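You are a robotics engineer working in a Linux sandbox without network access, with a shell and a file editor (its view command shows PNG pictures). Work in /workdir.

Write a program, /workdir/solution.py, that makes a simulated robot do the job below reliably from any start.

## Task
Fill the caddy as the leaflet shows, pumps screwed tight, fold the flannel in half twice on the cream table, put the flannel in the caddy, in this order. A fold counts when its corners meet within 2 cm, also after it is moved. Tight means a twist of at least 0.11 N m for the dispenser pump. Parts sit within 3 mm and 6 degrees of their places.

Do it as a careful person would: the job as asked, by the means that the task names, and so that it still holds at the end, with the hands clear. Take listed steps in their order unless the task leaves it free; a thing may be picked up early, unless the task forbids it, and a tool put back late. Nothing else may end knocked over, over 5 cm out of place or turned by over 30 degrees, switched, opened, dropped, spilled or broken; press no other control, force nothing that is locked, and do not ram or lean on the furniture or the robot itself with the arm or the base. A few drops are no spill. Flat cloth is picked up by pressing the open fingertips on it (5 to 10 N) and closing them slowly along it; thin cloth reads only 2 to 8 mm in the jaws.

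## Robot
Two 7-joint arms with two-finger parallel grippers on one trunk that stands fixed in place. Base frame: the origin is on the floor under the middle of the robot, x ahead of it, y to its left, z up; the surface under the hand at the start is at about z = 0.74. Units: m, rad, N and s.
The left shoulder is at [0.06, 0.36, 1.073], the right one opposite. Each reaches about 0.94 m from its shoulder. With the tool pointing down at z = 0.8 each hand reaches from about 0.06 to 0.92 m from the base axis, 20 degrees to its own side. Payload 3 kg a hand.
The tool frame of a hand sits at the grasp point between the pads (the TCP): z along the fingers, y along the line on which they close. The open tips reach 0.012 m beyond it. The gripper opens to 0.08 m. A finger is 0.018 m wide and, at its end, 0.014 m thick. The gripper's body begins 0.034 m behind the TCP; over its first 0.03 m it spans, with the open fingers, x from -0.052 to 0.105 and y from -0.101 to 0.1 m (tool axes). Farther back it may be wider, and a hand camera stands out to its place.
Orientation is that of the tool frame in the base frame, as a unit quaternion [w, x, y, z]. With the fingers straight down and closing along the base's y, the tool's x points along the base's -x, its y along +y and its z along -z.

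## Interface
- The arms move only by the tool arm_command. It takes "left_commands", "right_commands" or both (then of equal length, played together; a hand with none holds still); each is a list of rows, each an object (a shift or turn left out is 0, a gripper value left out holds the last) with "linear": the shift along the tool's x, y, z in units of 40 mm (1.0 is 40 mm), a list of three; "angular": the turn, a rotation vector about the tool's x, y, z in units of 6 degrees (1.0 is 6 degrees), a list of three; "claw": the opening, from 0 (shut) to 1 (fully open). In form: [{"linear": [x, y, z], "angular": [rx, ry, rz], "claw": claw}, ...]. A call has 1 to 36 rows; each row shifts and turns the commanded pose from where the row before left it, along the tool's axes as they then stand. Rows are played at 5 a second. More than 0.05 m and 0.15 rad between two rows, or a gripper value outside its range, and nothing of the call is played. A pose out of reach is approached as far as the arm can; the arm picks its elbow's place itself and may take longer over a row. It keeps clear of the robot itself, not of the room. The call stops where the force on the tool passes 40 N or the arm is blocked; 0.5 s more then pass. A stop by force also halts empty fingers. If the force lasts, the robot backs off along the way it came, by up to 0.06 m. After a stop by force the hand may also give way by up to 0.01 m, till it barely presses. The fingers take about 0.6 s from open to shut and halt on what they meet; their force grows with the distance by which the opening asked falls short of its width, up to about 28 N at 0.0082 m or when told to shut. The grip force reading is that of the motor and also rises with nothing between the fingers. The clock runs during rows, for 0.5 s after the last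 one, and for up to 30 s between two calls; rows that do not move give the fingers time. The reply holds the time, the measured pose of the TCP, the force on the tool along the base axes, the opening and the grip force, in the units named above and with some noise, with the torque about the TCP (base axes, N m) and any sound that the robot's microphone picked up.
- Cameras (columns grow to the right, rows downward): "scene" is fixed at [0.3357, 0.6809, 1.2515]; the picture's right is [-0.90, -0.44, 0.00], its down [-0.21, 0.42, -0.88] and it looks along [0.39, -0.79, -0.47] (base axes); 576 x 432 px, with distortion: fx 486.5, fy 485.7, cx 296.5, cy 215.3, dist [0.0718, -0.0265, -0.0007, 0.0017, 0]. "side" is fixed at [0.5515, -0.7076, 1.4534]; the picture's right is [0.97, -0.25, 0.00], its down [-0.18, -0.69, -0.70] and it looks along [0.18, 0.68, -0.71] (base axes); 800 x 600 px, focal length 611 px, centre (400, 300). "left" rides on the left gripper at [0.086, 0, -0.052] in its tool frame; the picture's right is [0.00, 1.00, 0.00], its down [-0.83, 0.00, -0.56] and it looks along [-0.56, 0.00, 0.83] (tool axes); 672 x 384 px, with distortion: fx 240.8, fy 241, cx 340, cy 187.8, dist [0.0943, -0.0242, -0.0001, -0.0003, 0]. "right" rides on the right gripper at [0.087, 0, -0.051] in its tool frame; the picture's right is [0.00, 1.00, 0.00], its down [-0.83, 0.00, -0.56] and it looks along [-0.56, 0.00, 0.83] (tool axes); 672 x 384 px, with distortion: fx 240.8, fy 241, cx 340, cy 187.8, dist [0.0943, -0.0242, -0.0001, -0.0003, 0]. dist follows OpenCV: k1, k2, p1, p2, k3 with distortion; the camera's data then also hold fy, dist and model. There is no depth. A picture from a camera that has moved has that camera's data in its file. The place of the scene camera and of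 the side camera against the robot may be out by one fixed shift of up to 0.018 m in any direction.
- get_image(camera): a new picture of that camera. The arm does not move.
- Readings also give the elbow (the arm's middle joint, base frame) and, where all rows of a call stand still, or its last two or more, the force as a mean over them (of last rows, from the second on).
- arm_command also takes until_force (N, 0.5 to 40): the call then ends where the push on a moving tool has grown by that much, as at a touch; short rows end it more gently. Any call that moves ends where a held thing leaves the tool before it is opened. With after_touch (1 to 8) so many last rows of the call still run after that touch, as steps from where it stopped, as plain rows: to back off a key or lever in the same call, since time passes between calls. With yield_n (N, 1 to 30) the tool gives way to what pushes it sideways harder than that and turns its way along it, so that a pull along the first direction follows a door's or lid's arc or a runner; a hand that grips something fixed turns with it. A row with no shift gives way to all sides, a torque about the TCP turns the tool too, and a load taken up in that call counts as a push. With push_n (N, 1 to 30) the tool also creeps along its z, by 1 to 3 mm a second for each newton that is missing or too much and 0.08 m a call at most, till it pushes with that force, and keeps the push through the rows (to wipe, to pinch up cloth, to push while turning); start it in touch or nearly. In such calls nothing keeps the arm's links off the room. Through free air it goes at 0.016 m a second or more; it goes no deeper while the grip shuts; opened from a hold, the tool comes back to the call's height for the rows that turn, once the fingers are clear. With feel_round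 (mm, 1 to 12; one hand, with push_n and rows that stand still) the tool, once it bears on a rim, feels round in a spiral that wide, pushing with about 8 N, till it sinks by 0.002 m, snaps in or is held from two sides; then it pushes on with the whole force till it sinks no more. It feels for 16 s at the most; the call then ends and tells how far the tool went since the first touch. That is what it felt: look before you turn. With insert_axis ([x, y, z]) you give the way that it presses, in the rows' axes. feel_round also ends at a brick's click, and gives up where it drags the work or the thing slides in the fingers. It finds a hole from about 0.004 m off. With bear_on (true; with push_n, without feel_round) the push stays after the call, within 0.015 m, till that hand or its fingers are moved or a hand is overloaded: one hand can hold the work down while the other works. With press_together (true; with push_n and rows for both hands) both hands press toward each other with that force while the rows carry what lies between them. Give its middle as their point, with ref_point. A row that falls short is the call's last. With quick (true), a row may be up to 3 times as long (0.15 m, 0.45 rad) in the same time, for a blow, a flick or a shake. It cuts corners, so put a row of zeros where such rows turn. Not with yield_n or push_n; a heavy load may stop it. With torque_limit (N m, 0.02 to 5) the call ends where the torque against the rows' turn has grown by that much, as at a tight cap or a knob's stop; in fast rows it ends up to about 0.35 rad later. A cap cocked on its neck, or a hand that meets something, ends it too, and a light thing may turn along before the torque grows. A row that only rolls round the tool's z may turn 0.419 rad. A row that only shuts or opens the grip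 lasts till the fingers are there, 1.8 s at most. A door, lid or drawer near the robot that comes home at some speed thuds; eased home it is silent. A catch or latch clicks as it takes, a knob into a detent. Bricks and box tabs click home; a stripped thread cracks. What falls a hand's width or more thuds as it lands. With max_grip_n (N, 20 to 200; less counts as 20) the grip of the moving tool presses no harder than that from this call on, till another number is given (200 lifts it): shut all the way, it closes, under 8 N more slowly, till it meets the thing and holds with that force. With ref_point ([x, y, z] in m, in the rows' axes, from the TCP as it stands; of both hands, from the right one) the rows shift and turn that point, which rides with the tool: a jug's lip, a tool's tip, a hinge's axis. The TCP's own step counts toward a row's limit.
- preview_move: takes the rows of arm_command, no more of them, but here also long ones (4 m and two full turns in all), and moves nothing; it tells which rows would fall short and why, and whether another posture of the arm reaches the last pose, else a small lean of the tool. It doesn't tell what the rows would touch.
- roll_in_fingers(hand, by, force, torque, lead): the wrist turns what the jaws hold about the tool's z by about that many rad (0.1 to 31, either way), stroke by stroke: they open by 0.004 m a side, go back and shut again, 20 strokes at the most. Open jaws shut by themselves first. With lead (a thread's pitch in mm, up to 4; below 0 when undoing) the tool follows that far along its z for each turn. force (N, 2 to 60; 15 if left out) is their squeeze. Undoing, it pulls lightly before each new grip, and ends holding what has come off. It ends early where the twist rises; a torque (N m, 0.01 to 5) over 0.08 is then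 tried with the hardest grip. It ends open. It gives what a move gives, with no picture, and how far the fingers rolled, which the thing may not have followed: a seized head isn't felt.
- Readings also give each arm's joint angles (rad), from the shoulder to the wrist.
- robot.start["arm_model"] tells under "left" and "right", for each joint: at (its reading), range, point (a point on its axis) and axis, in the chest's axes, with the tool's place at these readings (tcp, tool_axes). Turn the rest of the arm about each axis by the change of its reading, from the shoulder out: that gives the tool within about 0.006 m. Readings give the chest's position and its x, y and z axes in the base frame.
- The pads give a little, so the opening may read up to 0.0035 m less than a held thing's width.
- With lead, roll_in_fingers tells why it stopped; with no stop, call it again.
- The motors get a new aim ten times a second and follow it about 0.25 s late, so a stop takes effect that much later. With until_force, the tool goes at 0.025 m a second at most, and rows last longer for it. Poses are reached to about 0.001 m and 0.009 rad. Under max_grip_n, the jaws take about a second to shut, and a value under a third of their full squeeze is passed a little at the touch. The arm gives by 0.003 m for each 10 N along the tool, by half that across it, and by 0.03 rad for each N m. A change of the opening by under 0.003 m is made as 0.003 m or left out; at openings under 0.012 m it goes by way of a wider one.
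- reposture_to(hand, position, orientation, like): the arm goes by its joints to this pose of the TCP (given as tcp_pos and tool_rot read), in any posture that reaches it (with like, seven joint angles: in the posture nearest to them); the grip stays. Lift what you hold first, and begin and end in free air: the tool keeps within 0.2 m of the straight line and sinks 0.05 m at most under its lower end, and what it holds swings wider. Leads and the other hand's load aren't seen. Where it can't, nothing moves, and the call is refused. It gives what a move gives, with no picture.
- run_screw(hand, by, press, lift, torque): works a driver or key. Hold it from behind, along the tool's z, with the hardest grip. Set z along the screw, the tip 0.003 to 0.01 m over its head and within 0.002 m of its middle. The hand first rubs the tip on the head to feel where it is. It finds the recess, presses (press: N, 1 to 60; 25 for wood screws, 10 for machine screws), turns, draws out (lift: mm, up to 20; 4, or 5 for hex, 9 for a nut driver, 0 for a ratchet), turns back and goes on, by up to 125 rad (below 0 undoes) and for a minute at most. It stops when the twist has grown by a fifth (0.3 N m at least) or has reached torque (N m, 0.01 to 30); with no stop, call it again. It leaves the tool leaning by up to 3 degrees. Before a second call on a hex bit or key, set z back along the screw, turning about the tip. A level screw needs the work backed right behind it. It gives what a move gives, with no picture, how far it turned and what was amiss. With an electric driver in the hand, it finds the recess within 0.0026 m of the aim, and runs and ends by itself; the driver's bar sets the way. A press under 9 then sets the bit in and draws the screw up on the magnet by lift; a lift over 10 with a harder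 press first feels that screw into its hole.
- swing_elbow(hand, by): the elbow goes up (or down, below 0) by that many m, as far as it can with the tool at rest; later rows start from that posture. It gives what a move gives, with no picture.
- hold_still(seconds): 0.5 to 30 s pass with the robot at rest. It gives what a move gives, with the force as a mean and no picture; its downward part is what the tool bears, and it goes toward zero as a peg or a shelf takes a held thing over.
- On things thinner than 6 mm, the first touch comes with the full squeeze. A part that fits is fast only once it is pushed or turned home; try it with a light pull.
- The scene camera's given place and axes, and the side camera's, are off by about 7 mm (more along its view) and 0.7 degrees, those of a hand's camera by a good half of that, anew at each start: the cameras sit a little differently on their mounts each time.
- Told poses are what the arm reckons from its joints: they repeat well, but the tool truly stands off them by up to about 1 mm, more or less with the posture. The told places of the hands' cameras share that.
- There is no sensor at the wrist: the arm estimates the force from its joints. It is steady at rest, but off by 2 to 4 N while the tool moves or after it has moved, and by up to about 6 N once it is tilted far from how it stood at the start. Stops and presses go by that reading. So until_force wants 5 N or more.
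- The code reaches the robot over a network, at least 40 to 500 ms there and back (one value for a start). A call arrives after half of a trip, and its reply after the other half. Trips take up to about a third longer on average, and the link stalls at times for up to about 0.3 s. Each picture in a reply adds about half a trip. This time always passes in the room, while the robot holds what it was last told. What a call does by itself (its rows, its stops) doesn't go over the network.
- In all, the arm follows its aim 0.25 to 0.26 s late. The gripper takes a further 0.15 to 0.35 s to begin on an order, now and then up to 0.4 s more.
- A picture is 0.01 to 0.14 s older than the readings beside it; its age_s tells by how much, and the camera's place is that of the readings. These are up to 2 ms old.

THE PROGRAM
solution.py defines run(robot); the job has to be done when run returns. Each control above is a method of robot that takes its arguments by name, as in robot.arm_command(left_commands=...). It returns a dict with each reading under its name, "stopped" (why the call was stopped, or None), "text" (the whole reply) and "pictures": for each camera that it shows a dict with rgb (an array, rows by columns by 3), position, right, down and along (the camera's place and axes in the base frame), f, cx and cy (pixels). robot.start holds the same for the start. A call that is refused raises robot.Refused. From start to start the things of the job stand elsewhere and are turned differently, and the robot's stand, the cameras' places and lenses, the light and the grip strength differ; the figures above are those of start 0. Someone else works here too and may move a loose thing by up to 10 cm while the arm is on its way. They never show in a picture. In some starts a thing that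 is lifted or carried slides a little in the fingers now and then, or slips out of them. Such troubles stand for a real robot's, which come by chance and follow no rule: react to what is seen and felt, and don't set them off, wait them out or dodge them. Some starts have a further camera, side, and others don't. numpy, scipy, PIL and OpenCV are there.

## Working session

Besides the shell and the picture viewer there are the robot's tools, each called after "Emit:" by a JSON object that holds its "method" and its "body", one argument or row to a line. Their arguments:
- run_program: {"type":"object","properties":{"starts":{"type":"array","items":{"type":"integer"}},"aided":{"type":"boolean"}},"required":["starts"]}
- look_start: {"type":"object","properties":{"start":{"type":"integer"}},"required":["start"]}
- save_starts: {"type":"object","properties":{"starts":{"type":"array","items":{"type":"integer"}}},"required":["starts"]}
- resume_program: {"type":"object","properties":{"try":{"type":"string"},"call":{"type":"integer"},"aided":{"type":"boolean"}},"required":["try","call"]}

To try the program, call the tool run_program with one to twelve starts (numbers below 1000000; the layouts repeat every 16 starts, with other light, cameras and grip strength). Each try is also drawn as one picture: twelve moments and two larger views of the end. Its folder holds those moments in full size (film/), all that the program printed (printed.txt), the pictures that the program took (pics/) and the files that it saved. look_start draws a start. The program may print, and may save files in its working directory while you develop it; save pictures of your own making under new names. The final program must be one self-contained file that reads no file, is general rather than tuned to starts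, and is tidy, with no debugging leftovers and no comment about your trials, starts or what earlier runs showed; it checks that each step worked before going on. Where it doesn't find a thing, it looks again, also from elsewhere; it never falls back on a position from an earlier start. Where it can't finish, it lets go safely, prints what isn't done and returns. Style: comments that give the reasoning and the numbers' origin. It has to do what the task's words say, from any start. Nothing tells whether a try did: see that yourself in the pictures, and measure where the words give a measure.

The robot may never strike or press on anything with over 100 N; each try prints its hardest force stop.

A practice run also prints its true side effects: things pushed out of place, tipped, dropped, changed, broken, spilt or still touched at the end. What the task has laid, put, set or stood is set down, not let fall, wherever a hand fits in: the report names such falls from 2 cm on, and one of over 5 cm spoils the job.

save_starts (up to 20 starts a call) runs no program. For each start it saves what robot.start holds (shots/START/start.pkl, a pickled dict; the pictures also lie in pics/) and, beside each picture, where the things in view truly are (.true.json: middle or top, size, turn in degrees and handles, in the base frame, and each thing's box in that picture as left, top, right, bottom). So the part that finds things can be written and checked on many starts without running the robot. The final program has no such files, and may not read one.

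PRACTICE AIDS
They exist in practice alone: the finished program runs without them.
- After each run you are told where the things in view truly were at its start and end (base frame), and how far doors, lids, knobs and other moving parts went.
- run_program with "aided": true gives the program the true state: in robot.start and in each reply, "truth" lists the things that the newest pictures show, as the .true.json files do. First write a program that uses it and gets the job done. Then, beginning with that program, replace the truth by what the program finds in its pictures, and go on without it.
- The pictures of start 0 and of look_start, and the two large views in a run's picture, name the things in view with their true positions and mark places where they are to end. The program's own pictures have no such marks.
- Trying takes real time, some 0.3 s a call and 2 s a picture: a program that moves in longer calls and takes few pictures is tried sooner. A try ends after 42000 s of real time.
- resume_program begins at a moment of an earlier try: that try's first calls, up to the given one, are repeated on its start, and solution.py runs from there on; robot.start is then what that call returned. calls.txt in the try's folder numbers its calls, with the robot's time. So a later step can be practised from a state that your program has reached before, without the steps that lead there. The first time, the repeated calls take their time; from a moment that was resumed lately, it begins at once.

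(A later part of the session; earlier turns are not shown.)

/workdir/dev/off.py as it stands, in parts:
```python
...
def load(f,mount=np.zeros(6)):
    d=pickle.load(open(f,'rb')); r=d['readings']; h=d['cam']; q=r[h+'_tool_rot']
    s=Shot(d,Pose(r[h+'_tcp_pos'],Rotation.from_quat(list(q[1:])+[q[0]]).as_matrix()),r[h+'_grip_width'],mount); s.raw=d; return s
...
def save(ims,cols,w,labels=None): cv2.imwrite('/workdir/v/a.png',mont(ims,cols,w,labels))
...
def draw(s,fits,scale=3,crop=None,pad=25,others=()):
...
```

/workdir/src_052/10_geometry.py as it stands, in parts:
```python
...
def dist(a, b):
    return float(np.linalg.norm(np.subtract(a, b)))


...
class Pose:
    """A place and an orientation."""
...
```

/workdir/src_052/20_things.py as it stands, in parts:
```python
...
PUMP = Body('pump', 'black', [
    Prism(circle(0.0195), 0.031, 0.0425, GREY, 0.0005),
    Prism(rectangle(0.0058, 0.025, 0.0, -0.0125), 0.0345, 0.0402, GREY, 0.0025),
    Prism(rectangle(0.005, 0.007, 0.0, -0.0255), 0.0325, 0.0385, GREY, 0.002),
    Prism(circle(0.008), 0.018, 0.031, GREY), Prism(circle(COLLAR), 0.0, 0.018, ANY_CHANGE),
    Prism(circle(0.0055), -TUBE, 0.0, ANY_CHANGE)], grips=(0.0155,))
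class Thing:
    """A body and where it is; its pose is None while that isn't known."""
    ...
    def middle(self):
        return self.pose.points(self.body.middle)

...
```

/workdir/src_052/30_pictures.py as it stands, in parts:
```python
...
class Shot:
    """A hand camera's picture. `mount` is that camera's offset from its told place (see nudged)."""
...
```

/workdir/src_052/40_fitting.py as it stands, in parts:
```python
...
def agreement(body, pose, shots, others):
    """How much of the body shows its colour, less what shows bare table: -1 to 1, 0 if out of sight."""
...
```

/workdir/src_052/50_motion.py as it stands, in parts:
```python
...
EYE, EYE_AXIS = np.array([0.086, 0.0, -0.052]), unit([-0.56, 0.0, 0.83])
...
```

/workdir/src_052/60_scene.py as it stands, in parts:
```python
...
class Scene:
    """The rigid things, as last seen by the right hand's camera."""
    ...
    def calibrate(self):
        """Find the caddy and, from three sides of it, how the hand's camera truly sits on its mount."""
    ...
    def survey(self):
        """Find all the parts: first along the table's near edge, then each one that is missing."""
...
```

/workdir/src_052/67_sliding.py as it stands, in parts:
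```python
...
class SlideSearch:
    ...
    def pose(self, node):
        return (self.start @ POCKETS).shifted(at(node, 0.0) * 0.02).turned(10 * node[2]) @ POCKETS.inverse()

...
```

View /workdir/runs/052_start1008/film.png

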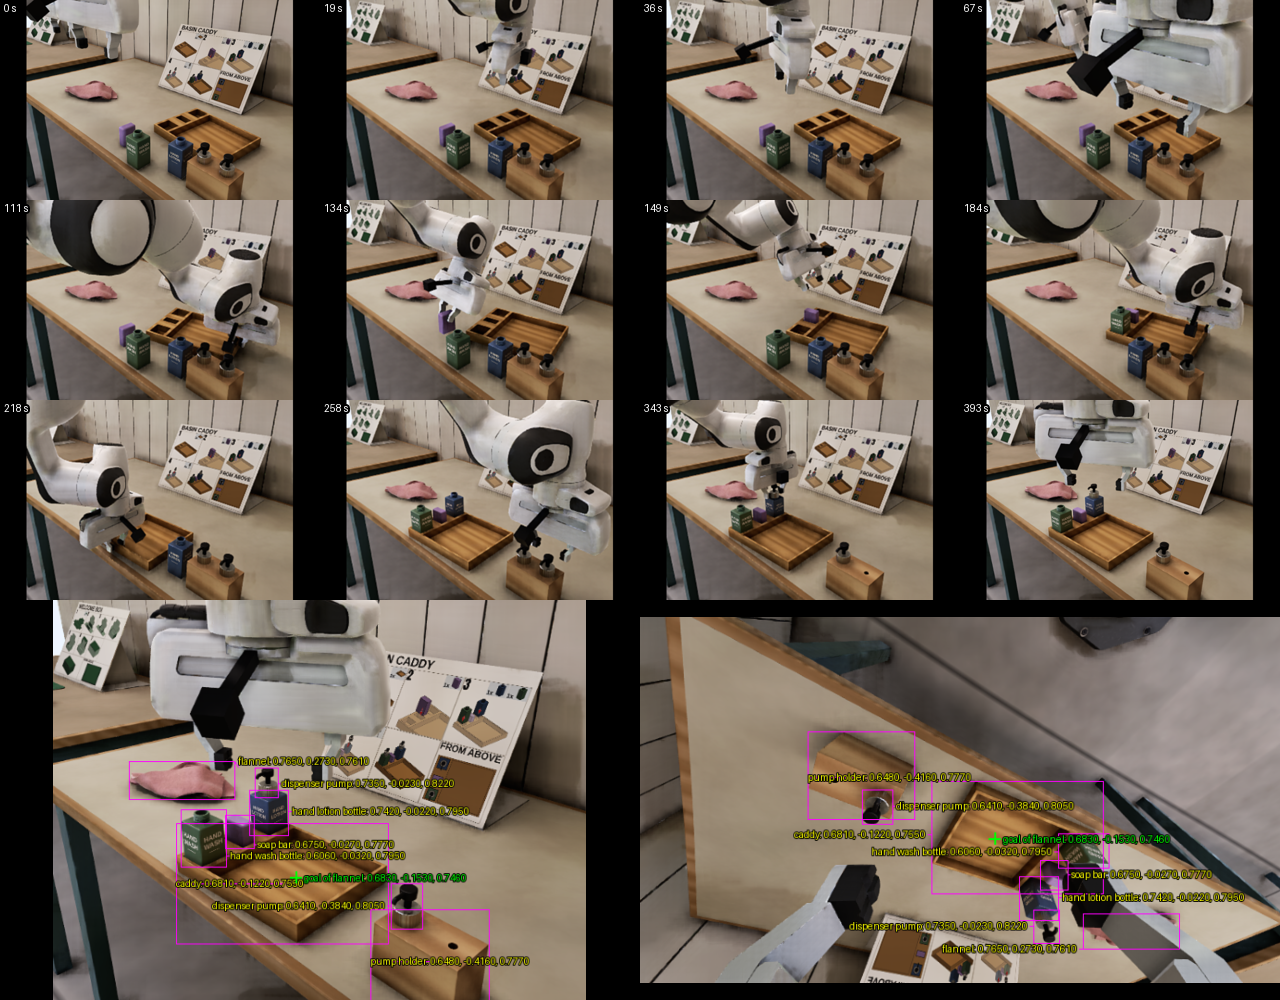

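```bash
cd /workdir; cat src/60_scene.py; sed -n 1,58p src/70_filling.py; cat runs/052_start1008/pics/006_right.json; head -45 runs/052_start1008/calls.txt | tr '\n' ';'; ls dev
```

```text
# ---------------------------------------------------------------------------------------------
# Keeping track of the caddy and its parts
# ---------------------------------------------------------------------------------------------
# Spots to look at when a thing's place is unknown; together they cover what the right hand reaches.
SEARCH = [(0.66, -0.08), (0.66, -0.27), (0.66, -0.46), (0.82, -0.25), (0.8, -0.48), (0.78, 0.05)]
LEAFLET_X = 0.95      # the leaflet, printed in the parts' colours, stands farther off than this
ON_END, ON_SIDE, ON_FACE = np.eye(3), rotation([0, math.pi / 2, 0]), rotation([math.pi / 2, 0, 0])
# How each may rest on a flat top. A fallen pump rolls on its collar till the spout touches.
ATTITUDES = {SOAP: (ON_END, ON_SIDE, ON_FACE), WASH: (ON_END, ON_SIDE), LOTION: (ON_END, ON_SIDE), HOLDER: (ON_END,),
             PUMP: (ON_SIDE @ yawed(27), ON_SIDE @ yawed(153))}
REST = {'left': Pose([0.5, 0.48, 1.03], tool()), 'right': Pose([0.5, -0.33, 1.03], tool(30))}


def upside_down(body):
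    return Pose(UP * body.size[2], ON_FACE @ ON_FACE)


class Scene:
    """The rigid things, as last seen by the right hand's camera."""

    def __init__(self, hand):
        self.hand = hand
        self.things = [Thing(body) for body in (CADDY, SOAP, WASH, LOTION, HOLDER, PUMP, PUMP)]
        self.caddy, self.soap, self.wash, self.lotion, self.holder, *self.pumps = self.things
        self.home = None        # where the caddy stood before the robot moved it
        self.load = []          # what has been put in the caddy
        self.heaps = []         # the flannel, as something to keep clear of

    def known(self, *but):
        return [thing for thing in self.things if thing.pose is not None and thing not in but]

    def loose(self):
        return self.known(*self.load)

    def riders(self):
        """The caddy and all that stands in it."""
        return [thing for thing in self.known() if self.caddy.under(thing.middle)]

    def shift_caddy(self, pose):
        shift = pose @ self.caddy.pose.inverse()
        for thing in self.riders():
            thing.pose = pose if thing is self.caddy else shift @ thing.pose

    def room(self, points, *but):
        """How near these points come to the table or to a thing on it."""
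        middle = points.mean(0)
        return min([points[:, 2].min() - TABLE] + [thing.gap(points) for thing in self.known(*but) + self.heaps
                                                   if dist(middle[:2], thing.middle[:2]) < 0.35])

    def view(self, xy, yaw, distance=0.3):
        """Look at a spot from 30 degrees off the vertical: from straight above, gloss hides colours."""
        for tilt in range(30, 60, 5):
            pose = self.hand.overhead(viewpoint(at(xy, TABLE + 0.04), self.hand.outward(xy) + yaw, tilt, distance))
            if dist(pose.points(EYE)[:2], xy) < (distance + 0.03) * math.sin(math.radians(tilt)):
                break
        self.hand.travel(pose)
        return self.hand.look()

    def best_fit(self, thing, starts, shots, freedoms=(ON_TABLE,)):
        """Take the best of the poses to which these starts lead, if edges and colour bear it out."""
        others, best = self.known(thing), (0.0, None)
        for start, ways in itertools.product(starts, freedoms):
            pose, share = align(thing.body, start, shots, others, ways=ways)
            colour = agreement(thing.body, pose, shots, others)
            # A fit that is free to tilt always does a little better, so it has to do clearly better.
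            score = share + colour - 0.15 * (ways == ANY_WAY)
            # Gloss may hide most of the colour of a thing whose edges show just where it is known to be.
            expected = thing.pose is not None and dist(thing.middle, pose.points(thing.body.middle)) < 0.008
            if (share > 0.5 and colour > 0.4 or expected and share > 0.75 and colour > 0.0) and score > best[0]:
                best = score, pose
        thing.pose = best[1] or thing.pose
        return best[1] is not None

    def confirm(self, thing, shots):
        """Whether the thing is still about where it was; its pose is refined."""
        return self.best_fit(thing, [thing.pose], shots)

    def spot(self, thing, shots):
        """Search these pictures for the thing. A part seen before may have fallen and lean on something."""
        body, others = thing.body, self.known(thing)
        starts = [thing.pose] * (thing.pose is not None)
        freedoms = (ON_TABLE, ANY_WAY) if starts and body.grips and thing not in self.load else (ON_TABLE,)
        for shot in shots:
            if body is CADDY:
                starts.append(spot_caddy(shot, others)[0])
                continue
            free = shot.mask(body.colour) & shot.table_mask(0.03 if body is not HOLDER else 0.0)
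            for other in others:
                if other.body.colour == body.colour:
                    free &= ~grown(shot.outline(other.pose.points(other.body.coloured)), 3)
            for blob in blobs(grown(free, 1), 120)[:3]:
                starts += [pose for pose in self.guess(shot, body, blob) if pose.p[0] < LEAFLET_X]
        return self.best_fit(thing, starts, shots, freedoms)

    def guess(self, shot, body, blob):
        """How the body may rest where this blob shows: on the table, in the caddy; a pump in a hole too."""
        in_caddy = self.caddy.under(shot.on_level(np.argwhere(blob).mean(0)[::-1], TABLE + RIM))
        found = guesses(shot, body, blob, ATTITUDES[body], TABLE + FLOOR * in_caddy)
        for collar in (HOLDER.size[2], FLOOR + LOOSE) if body is PUMP else ():
            found += guesses(shot, body, blob, [ON_END], TABLE + collar - TUBE)
        return found

    def locate(self, thing):
        """Find the thing in two pictures from different sides: where it was, else anywhere."""
        for xy in ([] if thing.pose is None else [thing.middle[:2]]) + SEARCH:
            for _ in range(2):
                if not self.spot(thing, [self.view(xy, yaw) for yaw in (-35, 35)]):
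                    break
                if dist(thing.middle[:2], xy) < 0.12:
                    if thing in (self.wash, self.lotion) and not thing.upright:
                        self.find_neck(thing)
                    return
                xy = thing.middle[:2]
        raise Trouble(f'the {thing.body.name} was not found')

    def find_neck(self, bottle):
        """A lying bottle's edges fit both ways round; a look across it shows which end has the neck."""
        body, xy = bottle.body, bottle.middle[:2]
        shot = self.view(xy, wrap(heading(bottle.pose.R[:, 2]) + 90 - self.hand.outward(xy), 180))
        neck = Body('neck', body.colour, body.prisms[1:])
        bottle.pose = max(bottle.pose, bottle.pose @ upside_down(body),
                          key=lambda pose: agreement(neck, pose, [shot], self.known(bottle)))

    def relocate(self, thing):
        """Locate a thing anew. What stands in the caddy has moved with it."""
        before = thing.pose
        self.locate(thing)
        if thing is self.caddy:
            thing.pose, seen = before, thing.pose
            self.shift_caddy(seen)

    def missing(self, shot):
        """The things in whose place this picture shows bare table."""
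        return [thing for thing in self.known() if agreement(thing.body, thing.pose, [shot], self.known(thing)) < -0.3]

    def calibrate(self):
        """Find the caddy and, from three sides of it, how the hand's camera truly sits on its mount."""
        hand, caddy = self.hand, self.caddy
        for xy in sorted(SEARCH, reverse=True):
            start, share = spot_caddy(self.view(xy, 0), [])
            if share > 0.3:
                shots = []
                for yaw in (70, 0, -70):
                    hand.travel(viewpoint(start.points(CADDY.middle), yaw, 30, 0.28))
                    shots.append(hand.look())
                for pose in (start, start.turned(180)):
                    caddy.pose, share = align(CADDY, pose, shots, mount=hand.mount, reaches=(12, 8, 5, 3, 2.5, 2.5))
                    if share > 0.75:
                        self.home = caddy.pose
                        return
        raise Trouble('the caddy was not found')

    def survey(self):
        """Find all the parts: first along the table's near edge, then each one that is missing."""
        for xy in SEARCH[:3]:
            shots = [self.view(xy, yaw) for yaw in (-35, 35)]
            for thing in self.things:
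                if thing.pose is None and self.spot(thing, shots) and dist(thing.middle[:2], xy) > 0.14:
                    thing.pose = None
        for thing in self.things:
            if thing.pose is None:
                self.locate(thing)

    def calibrate_by_caddy(self, hand):
        """The other camera's mount, from the caddy, whose place is known by now."""
        for _ in range(3):
            self.hand.travel(Pose([0.45, -0.5, 1.05], tool()))
            shots = []
            for roll in (45, 0, -45):
                hand.travel(hand.overhead(viewpoint(self.caddy.middle, -50, 50, 0.44, roll)))
                shots.append(hand.look())
            hand.travel(REST[hand.name])
            if align(CADDY, self.caddy.pose, shots, self.known(self.caddy), ways=(), mount=hand.mount,
                     reaches=(9, 6, 4, 2.5, 2.5))[1] > 0.6:
                return
            hand.mount[:] = 0.0
            self.locate(self.caddy)
        raise Trouble('the two cameras do not agree on the caddy')


# ---------------------------------------------------------------------------------------------
# Filling the caddy
# ---------------------------------------------------------------------------------------------
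LEAD = 0.003                                      # the thread's pitch
THREAD = (LOOSE - TIGHT) / LEAD * 2 * math.pi     # rad: three whole turns, so the spout ends as it began
TWIST = 0.16                                      # N m: well over the 0.11 asked for; 0.2 may turn the whole caddy
PAST_SPOUT = 0.07                                 # an opening that clears the spout, whichever way it points
# Where a part lands on a rim, it is tried again so far beside (in the hand's axes).
PROBES = np.array([(0, 0), (0, 0), (2, 0), (-2, 0), (0, 2), (0, -2), (3.5, 0), (-3.5, 0)]) / 1000

Load = collections.namedtuple('Load', 'thing held width origin')


def misfit(thing, place):
    """How far a thing is from a place: (m, degrees)."""
    return (dist(thing.middle, place.points(thing.body.middle)),
            min(thing.pose.angle_to(pose) for pose in alike(thing.body, place)))


class Filling:
    """The leaflet's steps, done by the right hand."""

    def __init__(self, arms, scene):
        self.arms, self.scene, self.hand = arms, scene, scene.hand
        self.planner = Planner(scene)
        self.carried = None       # the Load in the hand
        self.doubts = set()       # things to be located again after a trouble
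        self.pockets = {scene.soap: 0.0, scene.wash: -POCKET_Y, scene.lotion: POCKET_Y}

    def pocket(self, part):
        return self.scene.caddy.pose @ Pose.standing(POCKET_X, self.pockets[part], 0.0, FLOOR)

    def neck(self, bottle, height):
        """A pump's place on a bottle. The leaflet has the spouts toward the caddy's front."""
        return Pose(bottle.pose.points(UP * height), self.scene.caddy.pose.R)

    def check(self, *things):
        """One look: these things must be where they were thought to be, and no other one gone."""
        scene, shot = self.scene, self.hand.look()
        before = [thing.pose for thing in things]
        gone = [thing for thing, pose in zip(things, before)
                if not scene.confirm(thing, [shot]) or misfit(thing, pose)[0] > 0.008]
        for thing, pose in zip(things, before) if gone else ():
            thing.pose = pose
        gone += [thing for thing in scene.missing(shot) if not self.carried or thing is not self.carried.thing]
        if gone:
            self.doubts.update(gone)
            raise Trouble(f'the {gone[0].body.name} is not where it was')
        return shot

    def descend(self, pose, force):
        """Go down slowly, stopping at a touch. One stop may be the force estimate's own noise."""
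        for _ in range(2):
            if self.hand.move(pose, speed=0.025, settle=1, until_force=force):
                return True
            if self.hand.pose.p[2] - pose.p[2] < 0.008:
                break
        return False
{"position": [0.671, -0.2721, 1.0402], "right": [-0.1446, 0.9895, 0.0018], "down": [0.8559, 0.1242, 0.5021], "along": [0.4965, 0.0742, -0.8649], "f": 240.8, "cx": 340.0, "cy": 187.8, "fy": 241.0, "dist": [0.0943, -0.0242, -0.0001, -0.0003, 0], "model": "radial", "age_s": 0.099}1 2.1 s arm_command;2 2.5 s get_image;3 5.3 s arm_command;4 7.8 s arm_command;5 8.2 s get_image;6 11.6 s arm_command;7 12.0 s get_image;8 15.3 s arm_command;9 15.7 s get_image;10 19.0 s arm_command;11 19.4 s get_image;12 22.8 s arm_command;13 23.1 s get_image;14 26.5 s arm_command;15 26.9 s get_image;16 35.9 s arm_command;17 36.2 s get_image;18 39.6 s arm_command;19 40.0 s get_image;20 48.8 s arm_command;21 49.1 s get_image;22 52.5 s arm_command;23 52.9 s get_image;24 59.4 s arm_command;25 63.5 s arm_command;26 63.9 s get_image;27 66.6 s arm_command;28 67.0 s get_image;29 69.8 s arm_command;30 70.2 s get_image;31 74.1 s arm_command;32 103.1 s arm_command;33 103.5 s get_image;34 106.9 s arm_command;35 108.4 s arm_command;36 111.5 s arm_command;37 112.8 s arm_command;38 114.3 s arm_command;39 116.8 s arm_command;40 117.2 s get_image;41 120.5 s arm_command;42 121.0 s get_image;43 126.9 s arm_command;44 127.3 s get_image;45 130.8 s arm_command;cal.py
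cam.py
e1.py
e10.py
e11.py
e12.py
e13.py
e14.py
e15.py
e16.py
e17.py
e17a.py
e18.py
e19.py
e2.py
e20.py
e21.py
e22.py
e23.py
e24.py
e25.py
e26.py
e27.py
e28.py
e29.py
e3.py
e4.py
e5.py
e6.py
e7.py
e8.py
e9.py
fake.py
lib0.py
lint.py
lv.py
lv2.py
mont.py
mounts.pkl
off.py
plan.py
pumpfit.py
r1.py
r2.py
r3.py
shrink.py
sim.py
simcloth.py
simfall.py
simrect.py
simredo.py
spy.py
tab.py
top.py
tops.py
```

```bash
cd /workdir; cat > dev/replay.py <<'E'
from off import *
import json
def jshot(f,mount=None,cream=None,opening=0.08):
    d=json.load(open(f[:-4]+'.json')); d['rgb']=cv2.imread(f)[:,:,::-1]
    cam=np.array([d['right'],d['down'],d['along']]).T; T=np.array([[0,1,0],[-0.83,0,-0.56],[-0.56,0,0.83]]).T
    R=Rotation.from_matrix(cam@np.linalg.inv(T)).as_matrix(); hand=Pose(np.array(d['position'])-R@EYE,R)
    return Shot(d,hand,opening,np.zeros(6) if mount is None else mount,cream)
class ReplayHand(Hand):
    def __init__(s,d,name='right'):
        s.files=sorted(glob.glob(d+'/pics/*_%s.png'%name))[1:]; s.mount=np.zeros(6); s.cream=None; s.name=name; s.shoulder=np.array([0.06,-0.36,1.073]); s.taken=[]
    def travel(s,p,opening=0): s.pose=p
    def look(s):
        f=s.files.pop(0); sh=jshot(f,s.mount,s.cream); s.cream=sh.cream if s.cream is None else s.cream
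        print('   look',f[-13:],'off %.0f mm'%(1000*dist(sh.hand.p,s.pose.p))); s.taken.append(sh); return sh
def show(t): return '%s %s yaw %.0f tilt %.0f'%(t.body.name,t.middle.round(3).tolist(),t.pose.yaw,math.degrees(math.acos(np.clip(t.pose.R[2,2],-1,1)))) if t.pose is not None else t.body.name+' None'
E
cat > /tmp/p1.py <<'E'
from replay import *
import off
H=ReplayHand('runs/052_start1008'); sc=Scene(H); sc.calibrate()
f0=off.align
def al(body,pose,shots,others=(),*a,**k):
    p,q=f0(body,pose,shots,others,*a,**k)
    if body is PUMP: print('     try',show(Thing(body,p)),'share %.2f colour %.2f'%(q,agreement(body,p,shots,others)))
    return p,q
off.align=al
sc.survey()
for t in sc.things: print(show(t))
ims=[draw(s,[(p.body,p.pose) for p in sc.pumps],3,True,25) for s in H.taken[6:10]]
save(ims,4,440)
E
./py /tmp/p1.py; cat src/40_fitting.py | sed -n 1,170p
```

```text
   look 006_right.png off 1 mm
   look 009_right.png off 1 mm
   look 011_right.png off 1 mm
   look 014_right.png off 1 mm
   look 016_right.png off 0 mm
   look 019_right.png off 1 mm
     try pump [0.693, -0.536, 0.755] yaw -131 tilt 90 share 0.29 colour 0.36
     try pump [0.715, -0.566, 0.755] yaw 78 tilt 90 share 0.46 colour 0.86
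     try pump [0.649, -0.388, 0.852] yaw -82 tilt 0 share 0.79 colour 0.99
     try pump [0.631, -0.348, 0.878] yaw -105 tilt 0 share 0.44 colour 0.89
     try pump [0.651, 0.132, 0.852] yaw -116 tilt 0 share 0.21 colour -0.39
     try pump [0.636, 0.104, 0.878] yaw -112 tilt 0 share 0.17 colour -0.47
     try pump [0.661, -0.405, 0.755] yaw -49 tilt 90 share 0.42 colour 0.20
     try pump [0.669, -0.388, 0.755] yaw 151 tilt 90 share 0.37 colour 0.02
     try pump [0.618, -0.283, 0.852] yaw -120 tilt 0 share 0.46 colour 0.04
     try pump [0.608, -0.262, 0.878] yaw -135 tilt 0 share 0.43 colour 0.11
     try pump [0.729, 0.202, 0.755] yaw -143 tilt 90 share 0.36 colour 0.87
     try pump [0.737, 0.196, 0.755] yaw -13 tilt 90 share 0.38 colour 0.81
     try pump [0.69, 0.058, 0.852] yaw -123 tilt 0 share 0.13 colour -0.38
     try pump [0.672, 0.016, 0.878] yaw -148 tilt 0 share 0.09 colour -0.42
     try pump [0.636, -0.14, 0.755] yaw -26 tilt 90 share 0.22 colour 0.78
     try pump [0.646, -0.123, 0.755] yaw 176 tilt 90 share 0.24 colour 0.34
     try pump [0.613, -0.158, 0.852] yaw 114 tilt 0 share 0.24 colour 0.12
     try pump [0.611, -0.164, 0.878] yaw 110 tilt 0 share 0.28 colour -0.10
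     try pump [0.693, -0.536, 0.755] yaw -131 tilt 90 share 0.29 colour 0.36
     try pump [0.715, -0.566, 0.755] yaw 78 tilt 90 share 0.46 colour 0.86
     try pump [0.649, -0.388, 0.852] yaw -82 tilt 0 share 0.79 colour 0.99
     try pump [0.631, -0.348, 0.878] yaw -105 tilt 0 share 0.44 colour 0.89
     try pump [0.651, 0.132, 0.852] yaw -116 tilt 0 share 0.21 colour -0.39
     try pump [0.636, 0.104, 0.878] yaw -112 tilt 0 share 0.17 colour -0.47
     try pump [0.661, -0.405, 0.755] yaw -49 tilt 90 share 0.42 colour 0.20
     try pump [0.669, -0.388, 0.755] yaw 151 tilt 90 share 0.37 colour 0.02
     try pump [0.618, -0.283, 0.852] yaw -120 tilt 0 share 0.46 colour 0.04
     try pump [0.608, -0.262, 0.878] yaw -135 tilt 0 share 0.43 colour 0.11
     try pump [0.729, 0.202, 0.755] yaw -143 tilt 90 share 0.36 colour 0.87
     try pump [0.737, 0.196, 0.755] yaw -13 tilt 90 share 0.38 colour 0.81
     try pump [0.69, 0.058, 0.852] yaw -123 tilt 0 share 0.13 colour -0.38
     try pump [0.672, 0.016, 0.878] yaw -148 tilt 0 share 0.09 colour -0.42
     try pump [0.636, -0.14, 0.755] yaw -26 tilt 90 share 0.22 colour 0.78
     try pump [0.646, -0.123, 0.755] yaw 176 tilt 90 share 0.24 colour 0.34
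     try pump [0.613, -0.158, 0.852] yaw 114 tilt 0 share 0.24 colour 0.12
     try pump [0.611, -0.164, 0.878] yaw 110 tilt 0 share 0.28 colour -0.10
   look 022_right.png off 1 mm
   look 024_right.png off 1 mm
     try pump [0.687, -0.473, 0.755] yaw -116 tilt 90 share 0.18 colour 0.59
     try pump [0.704, -0.482, 0.755] yaw 92 tilt 90 share 0.34 colour 0.74
     try pump [0.648, -0.382, 0.852] yaw -76 tilt 0 share 0.53 colour 0.87
     try pump [0.612, -0.355, 0.878] yaw 68 tilt 0 share 0.37 colour 0.39
     try pump [0.656, -0.376, 0.755] yaw -2 tilt 90 share 0.44 colour 0.01
     try pump [0.657, -0.358, 0.755] yaw 164 tilt 90 share 0.31 colour 0.30
     try pump [0.604, -0.312, 0.852] yaw 91 tilt 0 share 0.19 colour 0.12
     try pump [0.586, -0.292, 0.878] yaw 39 tilt 0 share 0.25 colour 0.12
     try pump [0.645, -0.131, 0.755] yaw 7 tilt 90 share 0.27 colour 0.64
     try pump [0.618, -0.137, 0.755] yaw -21 tilt 90 share 0.24 colour 0.14
     try pump [0.697, -0.486, 0.755] yaw 7 tilt 90 share 0.33 colour 0.99
     try pump [0.689, -0.482, 0.755] yaw 93 tilt 90 share 0.25 colour 0.69
     try pump [0.648, -0.446, 0.852] yaw -88 tilt 0 share 0.57 colour 0.89
     try pump [0.634, -0.435, 0.878] yaw -86 tilt 0 share 0.30 colour 0.23
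     try pump [0.648, -0.386, 0.852] yaw 101 tilt 0 share 0.62 colour 0.46
     try pump [0.633, -0.383, 0.878] yaw 87 tilt 0 share 0.59 colour 0.72
     try pump [0.592, -0.273, 0.852] yaw -51 tilt 0 share 0.21 colour 0.05
     try pump [0.576, -0.297, 0.878] yaw 132 tilt 0 share 0.23 colour 0.26
     try pump [0.687, -0.473, 0.755] yaw -116 tilt 90 share 0.18 colour 0.59
     try pump [0.704, -0.482, 0.755] yaw 92 tilt 90 share 0.34 colour 0.74
     try pump [0.648, -0.382, 0.852] yaw -76 tilt 0 share 0.53 colour 0.87
     try pump [0.612, -0.355, 0.878] yaw 68 tilt 0 share 0.37 colour 0.39
     try pump [0.656, -0.376, 0.755] yaw -2 tilt 90 share 0.44 colour 0.01
     try pump [0.657, -0.358, 0.755] yaw 164 tilt 90 share 0.31 colour 0.30
     try pump [0.604, -0.312, 0.852] yaw 91 tilt 0 share 0.19 colour 0.12
     try pump [0.586, -0.292, 0.878] yaw 39 tilt 0 share 0.25 colour 0.12
     try pump [0.645, -0.131, 0.755] yaw 7 tilt 90 share 0.27 colour 0.64
     try pump [0.618, -0.137, 0.755] yaw -21 tilt 90 share 0.24 colour 0.14
     try pump [0.697, -0.486, 0.755] yaw 7 tilt 90 share 0.33 colour 0.99
     try pump [0.689, -0.482, 0.755] yaw 93 tilt 90 share 0.25 colour 0.69
     try pump [0.648, -0.446, 0.852] yaw -88 tilt 0 share 0.57 colour 0.89
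     try pump [0.634, -0.435, 0.878] yaw -86 tilt 0 share 0.30 colour 0.23
     try pump [0.648, -0.386, 0.852] yaw 101 tilt 0 share 0.62 colour 0.46
     try pump [0.633, -0.383, 0.878] yaw 87 tilt 0 share 0.59 colour 0.72
     try pump [0.592, -0.273, 0.852] yaw -51 tilt 0 share 0.21 colour 0.05
     try pump [0.576, -0.297, 0.878] yaw 132 tilt 0 share 0.23 colour 0.26
   look 027_right.png off 1 mm
   look 029_right.png off 1 mm
     try pump [0.704, -0.401, 0.755] yaw 29 tilt 90 share 0.78 colour 0.00
     try pump [0.711, -0.376, 0.755] yaw 174 tilt 90 share 0.36 colour 0.00
     try pump [0.648, -0.386, 0.852] yaw 119 tilt 0 share 0.70 colour 0.65
     try pump [0.627, -0.38, 0.878] yaw 95 tilt 0 share 0.43 colour 0.52
     try pump [0.693, -0.49, 0.755] yaw 10 tilt 90 share 0.00 colour -0.12
     try pump [0.691, -0.49, 0.755] yaw 81 tilt 90 share 0.19 colour -0.06
     try pump [0.648, -0.446, 0.852] yaw -90 tilt 0 share 0.89 colour 0.98
     try pump [0.633, -0.434, 0.878] yaw -92 tilt 0 share 0.43 colour 0.38
     try pump [0.65, -0.353, 0.755] yaw -34 tilt 90 share 0.55 colour 0.88
     try pump [0.657, -0.343, 0.755] yaw 179 tilt 90 share 0.55 colour 0.84
     try pump [0.62, -0.351, 0.852] yaw 118 tilt 0 share 0.41 colour 0.30
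     try pump [0.605, -0.355, 0.878] yaw 47 tilt 0 share 0.34 colour 0.14
     try pump [0.626, -0.376, 0.852] yaw 46 tilt 0 share 0.38 colour 0.73
     try pump [0.63, -0.404, 0.878] yaw -94 tilt 0 share 0.39 colour 0.47
     try pump [0.654, -0.462, 0.878] yaw -115 tilt 0 share 0.12 colour -0.31
     try pump [0.588, -0.307, 0.852] yaw -63 tilt 0 share 0.28 colour -0.12
     try pump [0.579, -0.336, 0.878] yaw -57 tilt 0 share 0.17 colour -0.23
     try pump [0.704, -0.401, 0.755] yaw 29 tilt 90 share 0.78 colour 0.00
     try pump [0.692, -0.377, 0.755] yaw -170 tilt 90 share 0.00 colour 0.00
     try pump [0.648, -0.386, 0.852] yaw 119 tilt 0 share 0.70 colour 0.65
     try pump [0.627, -0.38, 0.878] yaw 95 tilt 0 share 0.43 colour 0.52
     try pump [0.65, -0.353, 0.755] yaw -34 tilt 90 share 0.55 colour 0.88
     try pump [0.657, -0.343, 0.755] yaw 179 tilt 90 share 0.55 colour 0.84
     try pump [0.62, -0.351, 0.852] yaw 118 tilt 0 share 0.41 colour 0.30
     try pump [0.605, -0.355, 0.878] yaw 47 tilt 0 share 0.34 colour 0.14
     try pump [0.626, -0.376, 0.852] yaw 46 tilt 0 share 0.38 colour 0.73
     try pump [0.63, -0.404, 0.878] yaw -94 tilt 0 share 0.39 colour 0.47
     try pump [0.588, -0.307, 0.852] yaw -63 tilt 0 share 0.28 colour -0.12
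     try pump [0.579, -0.336, 0.878] yaw -57 tilt 0 share 0.17 colour -0.23
     try pump [0.718, 0.209, 0.755] yaw -149 tilt 90 share 0.51 colour 0.87
     try pump [0.729, 0.202, 0.755] yaw 23 tilt 90 share 0.47 colour 0.80
caddy [0.822, -0.261, 0.755] yaw -95 tilt 0
soap [0.634, -0.119, 0.771] yaw -4 tilt 0
hand wash [0.597, -0.214, 0.782] yaw -0 tilt 0
hand lotion [0.651, -0.313, 0.782] yaw 4 tilt 0
pump holder [0.648, -0.418, 0.778] yaw 90 tilt 0
pump [0.648, -0.446, 0.852] yaw -90 tilt 0
pump [0.65, -0.353, 0.755] yaw -34 tilt 90
# ---------------------------------------------------------------------------------------------
# Fitting the things' shapes to pictures
# ---------------------------------------------------------------------------------------------
ON_TABLE = (0, 1, 5)      # the ways a thing can move on the table: along x and y, about z
IN_JAWS = (0, 1, 2, 4)    # between the pads: a shift, and a turn about the line of closing
ON_THREAD = (2, 5)        # along z and about it
ANY_WAY = tuple(range(6))


def in_sight(shot, points, others):
    """Which of these points show in the picture, past the fingers and the other things."""
    uv = shot.project(points)
    seen = shot.inside(uv, 4)
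    seen[seen] = ~pick(shot.fingers, uv[seen])
    for other in others:
        seen &= ~other.hides(points, shot.camera.p)
    return seen


def edge_points(shot, body, pose, others):
    """Points along the body's visible edges, about 5 px apart: place, normal in the picture, mix."""
    eye = pose.local(shot.camera.p)
    places, runs, outs, mixes, owners = [], [], [], [], []
    for owner, edges in enumerate([prism.contour(eye) for prism in body.prisms] + [body.rims()]):
        for a, b, out, mix in edges:
            count = int(np.clip(dist(*shot.project(pose.points([a, b]))) / 5, 1, 25))
            places += [a + (b - a) * (k + 1) / (count + 1) for k in range(count)]
            for column, value in zip((runs, outs, mixes, owners), (unit(b - a), out, mix, owner)):
                column += [value] * count
    places, runs, outs, mixes, owners = map(np.array, (places, runs, outs, mixes, owners))
    uv = shot.project(pose.points(places))
    along, outward = (shot.project(pose.points(places + way * 1e-4)) - uv for way in (runs, outs))
    normals = along[:, ::-1] * [1, -1] / (np.linalg.norm(along, axis=1, keepdims=True) + 1e-12)
    normals *= np.sign((outward * normals).sum(1))[:, None]
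    keep = in_sight(shot, pose.points(places), others)
    # The body's own prisms hide an edge too. In front of one of its own colour it has no contrast,
    # so there the whole sight line is tested, from 0.2 m behind the point on.
    behind = places + (places - eye) * 0.2 / np.linalg.norm(places - eye, axis=1, keepdims=True)
    for owner, prism in enumerate(body.prisms if len(body.prisms) > 1 else ()):
        same = True if prism.dark_in is None else (mixes == prism.dark_in).all(1, keepdims=True)
        keep &= np.isin(owners, (owner, len(body.prisms))) | ~prism.hides(np.where(same, behind, places), eye, 0.0005)
    return places[keep], normals[keep], mixes[keep]


def edge_offsets(shot, uv, normals, mixes, reach):
    """How far along its normal each point's mix rises most steeply (px), and whether it does."""
    steps = np.arange(-reach - 1.5, reach + 1.6, 0.5)
    line = uv[:, None] + normals[:, None] * steps[None, :, None]
    beside = normals[:, None, ::-1] * [1, -1]
    values = sum(sample(shot.tone, line + beside * k) for k in (-2, -1, 0, 1, 2)) / 5
    slopes, steps = (values[:, 4:] - values[:, :-4]) / 2, steps[2:-2]
    slope = np.where(mixes.any(1)[:, None], (slopes * mixes[:, None]).sum(-1), np.abs(slopes).mean(-1))
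    # Of two like edges the nearer is the likelier.
    best = 1 + np.argmax((slope * np.exp(-0.5 * (steps / reach) ** 2))[:, 1:-1], axis=1)
    before, peak, after = (slope[np.arange(len(uv)), best + k] for k in (-1, 0, 1))
    bend = np.minimum(before - 2 * peak + after, -1e-6)
    return steps[best] + 0.5 * np.clip((before - after) / (2 * bend), -1, 1), peak > 0.015


def align(body, pose, shots, others=(), frame=None, ways=ON_TABLE, mount=None, reaches=(9, 5, 3, 2.5)):
    """Move the body, in the given ways of `frame`, till its edges lie on those in the pictures.

    With `mount` (an array, changed in place) the camera's offset is found along with it.
    Returns the pose and the share of its visible edge points that lie within 1.3 px of an edge.
    """
    share = 0.0
    for reach in reaches:
        pivot = frame or Pose(pose.points(body.middle), np.eye(3))
        marks, expected = [], 0
        for shot in shots:
            local, normals, mixes = edge_points(shot, body, pose, others)
            if len(local):
                uv = shot.project(pose.points(local))
                offsets, sure = edge_offsets(shot, uv, normals, mixes, reach)
                marks.append((shot, local[sure], normals[sure], (uv + normals * offsets[:, None])[sure]))
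                expected += len(local)
        if sum(len(mark[1]) for mark in marks) < 10:
            return pose, 0.0

        def moved(x):
            step = np.zeros(6)
            step[list(ways)] = x[:len(ways)]
            return pivot.nudged(step) @ pivot.inverse() @ pose

        def misses(x):
            placed = moved(x)
            found = [((shot.project(placed.points(local), None if mount is None else shot.told.nudged(x[-6:]))
                       - target) * normals).sum(1) for shot, local, normals, target in marks]
            # Weak springs keep what the pictures leave open where it is: 1 px for 20 mm or 0.2 rad,
            # and for the mount's stated error of about 5 mm and 0.01 rad.
            springs = [x[:len(ways)] / np.where(np.array(ways) < 3, 0.02, 0.2)]
            if mount is not None:
                springs.append(x[-6:] / np.repeat([0.005, 0.01], 3))
            return np.concatenate(found + springs)

        start = np.zeros(len(ways)) if mount is None else np.r_[np.zeros(len(ways)), mount]
        result = least_squares(misses, start, loss='cauchy', f_scale=reach / 4, x_scale=1e-3, max_nfev=30)
        pose = moved(result.x)
        if mount is not None:
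            mount[:] = result.x[-6:]
            for shot in shots:
                shot.remount(mount)
        share = float((np.abs(result.fun[:-len(start)]) < 1.3).sum() / expected)
    return pose, share


def spot_caddy(shot, others):
    """The caddy is the one wooden rectangle of its size; its pockets tell the ends apart."""
    cell, low, high = 0.004, (TOP[0] - 0.05, TOP[2] - 0.05), (1.12, 0.35)
    wood = shot.from_above(shot.mask('wood') * 1.0 - shot.mask('cream'), low, high, TABLE + RIM, cell)
    grid = np.stack(np.meshgrid(*[np.arange(-48, 49) * cell] * 2, indexing='ij'), -1)
    best = (-np.inf,)
    for yaw in range(-180, 0, 3):
        beyond = (np.abs(grid @ yawed(yaw)[:2, :2]) - CADDY.size[:2] / 2).max(-1)
        score = cv2.filter2D(wood, -1, (beyond < 0) - 1.5 * ((beyond > 0) & (beyond < 0.02)),
                             borderType=cv2.BORDER_CONSTANT)
        best = max(best, (float(score.max()), yaw, *np.unravel_index(score.argmax(), score.shape)))
    x, y = np.add(low, np.multiply(best[2:], cell))
    return max((align(CADDY, Pose.standing(x, y, best[1] + turn), [shot], others) for turn in (0, 180)),
               key=lambda fit: fit[1])


def resting(body, attitude, xy, level):
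    """The body in that attitude, its middle over xy and its lowest corner on the level."""
    lowest = (body.corners @ attitude.T)[:, 2].min()
    return Pose(at(xy - (attitude @ body.middle)[:2], level - lowest), attitude)


def hull_of(points):
    return cv2.convexHull(np.asarray(points, np.float32))


def overlap(one, other):
    """The area that two convex outlines share, as a share of what they cover together."""
    common = cv2.intersectConvexConvex(one, other)[0]
    return common / max(cv2.contourArea(one) + cv2.contourArea(other) - common, 1.0)


def centre_of(outline):
    moments = cv2.moments(outline)
    return np.array([moments['m10'], moments['m01']]) / max(moments['m00'], 1e-6)


def guesses(shot, body, blob, attitudes, level):
    """For each attitude, the pose whose outline covers a blob of the body's colour best."""
    seen = hull_of(np.argwhere(blob)[:, ::-1])
    found = []
    for attitude in attitudes:
        height = resting(body, attitude, np.zeros(2), level).points(body.middle)[2]
        aim = shot.on_level(centre_of(seen), height)[:2]
        options = []
        for yaw in np.arange(0.0, body.symmetry if attitude[2, 2] > 0.9 else 360.0, 10.0):
            pose = resting(body, yawed(yaw) @ attitude, aim, level)
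            drawn = centre_of(hull_of(shot.project(pose.points(body.coloured))))
            pose = pose.shifted(at(aim - shot.on_level(drawn, height)[:2], 0.0))
            options.append((overlap(seen, hull_of(shot.project(pose.points(body.coloured)))), pose))
        found.append(max(options, key=lambda option: option[0]))
    return [pose for cover, pose in found if cover > 0.35]


def agreement(body, pose, shots, others):
    """How much of the body shows its colour, less what shows bare table: -1 to 1, 0 if out of sight."""
    core, right, total = pose.points(body.core), 0, 0
    for shot in shots:
        uv = shot.project(core[in_sight(shot, core, others)])
        right += int(pick(shot.mask(body.colour), uv).sum()) - int(pick(shot.mask('cream'), uv).sum())
        total += len(uv)
    return right / max(total, body.telling)
```

View /workdir/v/a.png

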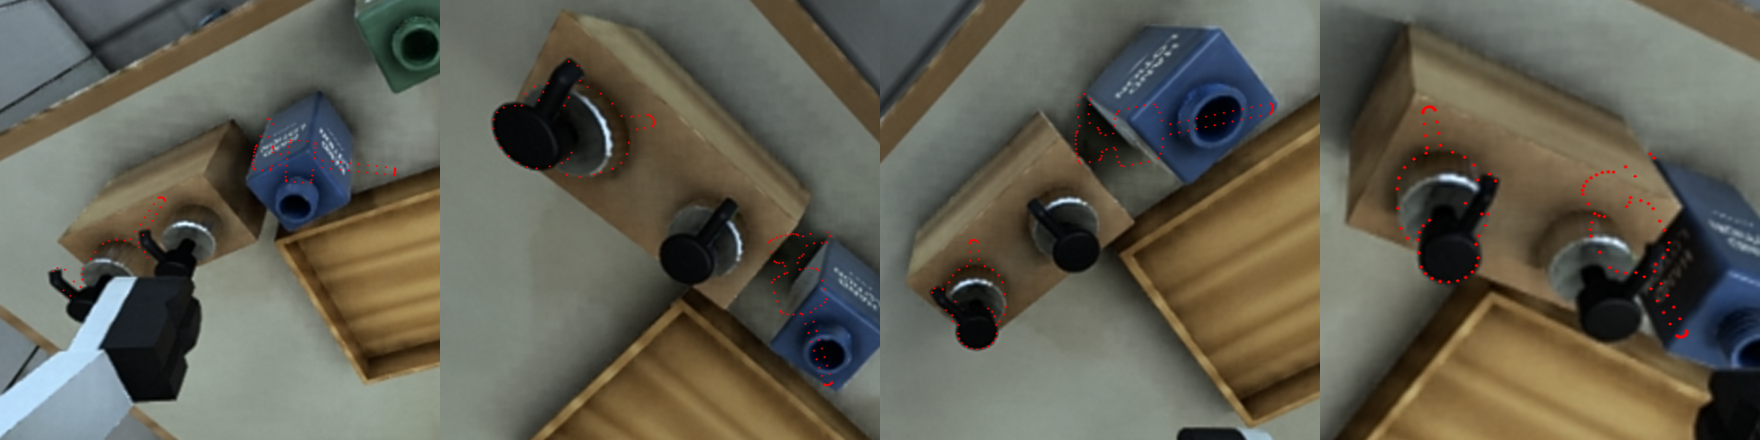

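```bash
cd /workdir; ls; md5sum solution.py; wc -l src/*.py
```

```text
__pycache__
dev
pics
py
runs
shots
solution.py
src
src_011
src_013
src_016
src_017
src_019
src_020
src_029
src_034
src_040
src_047
src_048
src_049
src_052
start0
v
cb9140ef7ba4d6860acf92be73bd6ab2  solution.py
    31 src/00_head.py
   114 src/10_geometry.py
   158 src/20_things.py
   147 src/30_pictures.py
   170 src/40_fitting.py
   139 src/45_outline.py
   190 src/50_motion.py
   180 src/60_scene.py
   126 src/65_planning.py
   104 src/67_sliding.py
   348 src/70_filling.py
   415 src/80_flannel.py
   122 src/85_stowing.py
    40 src/90_run.py
  2284 total
```

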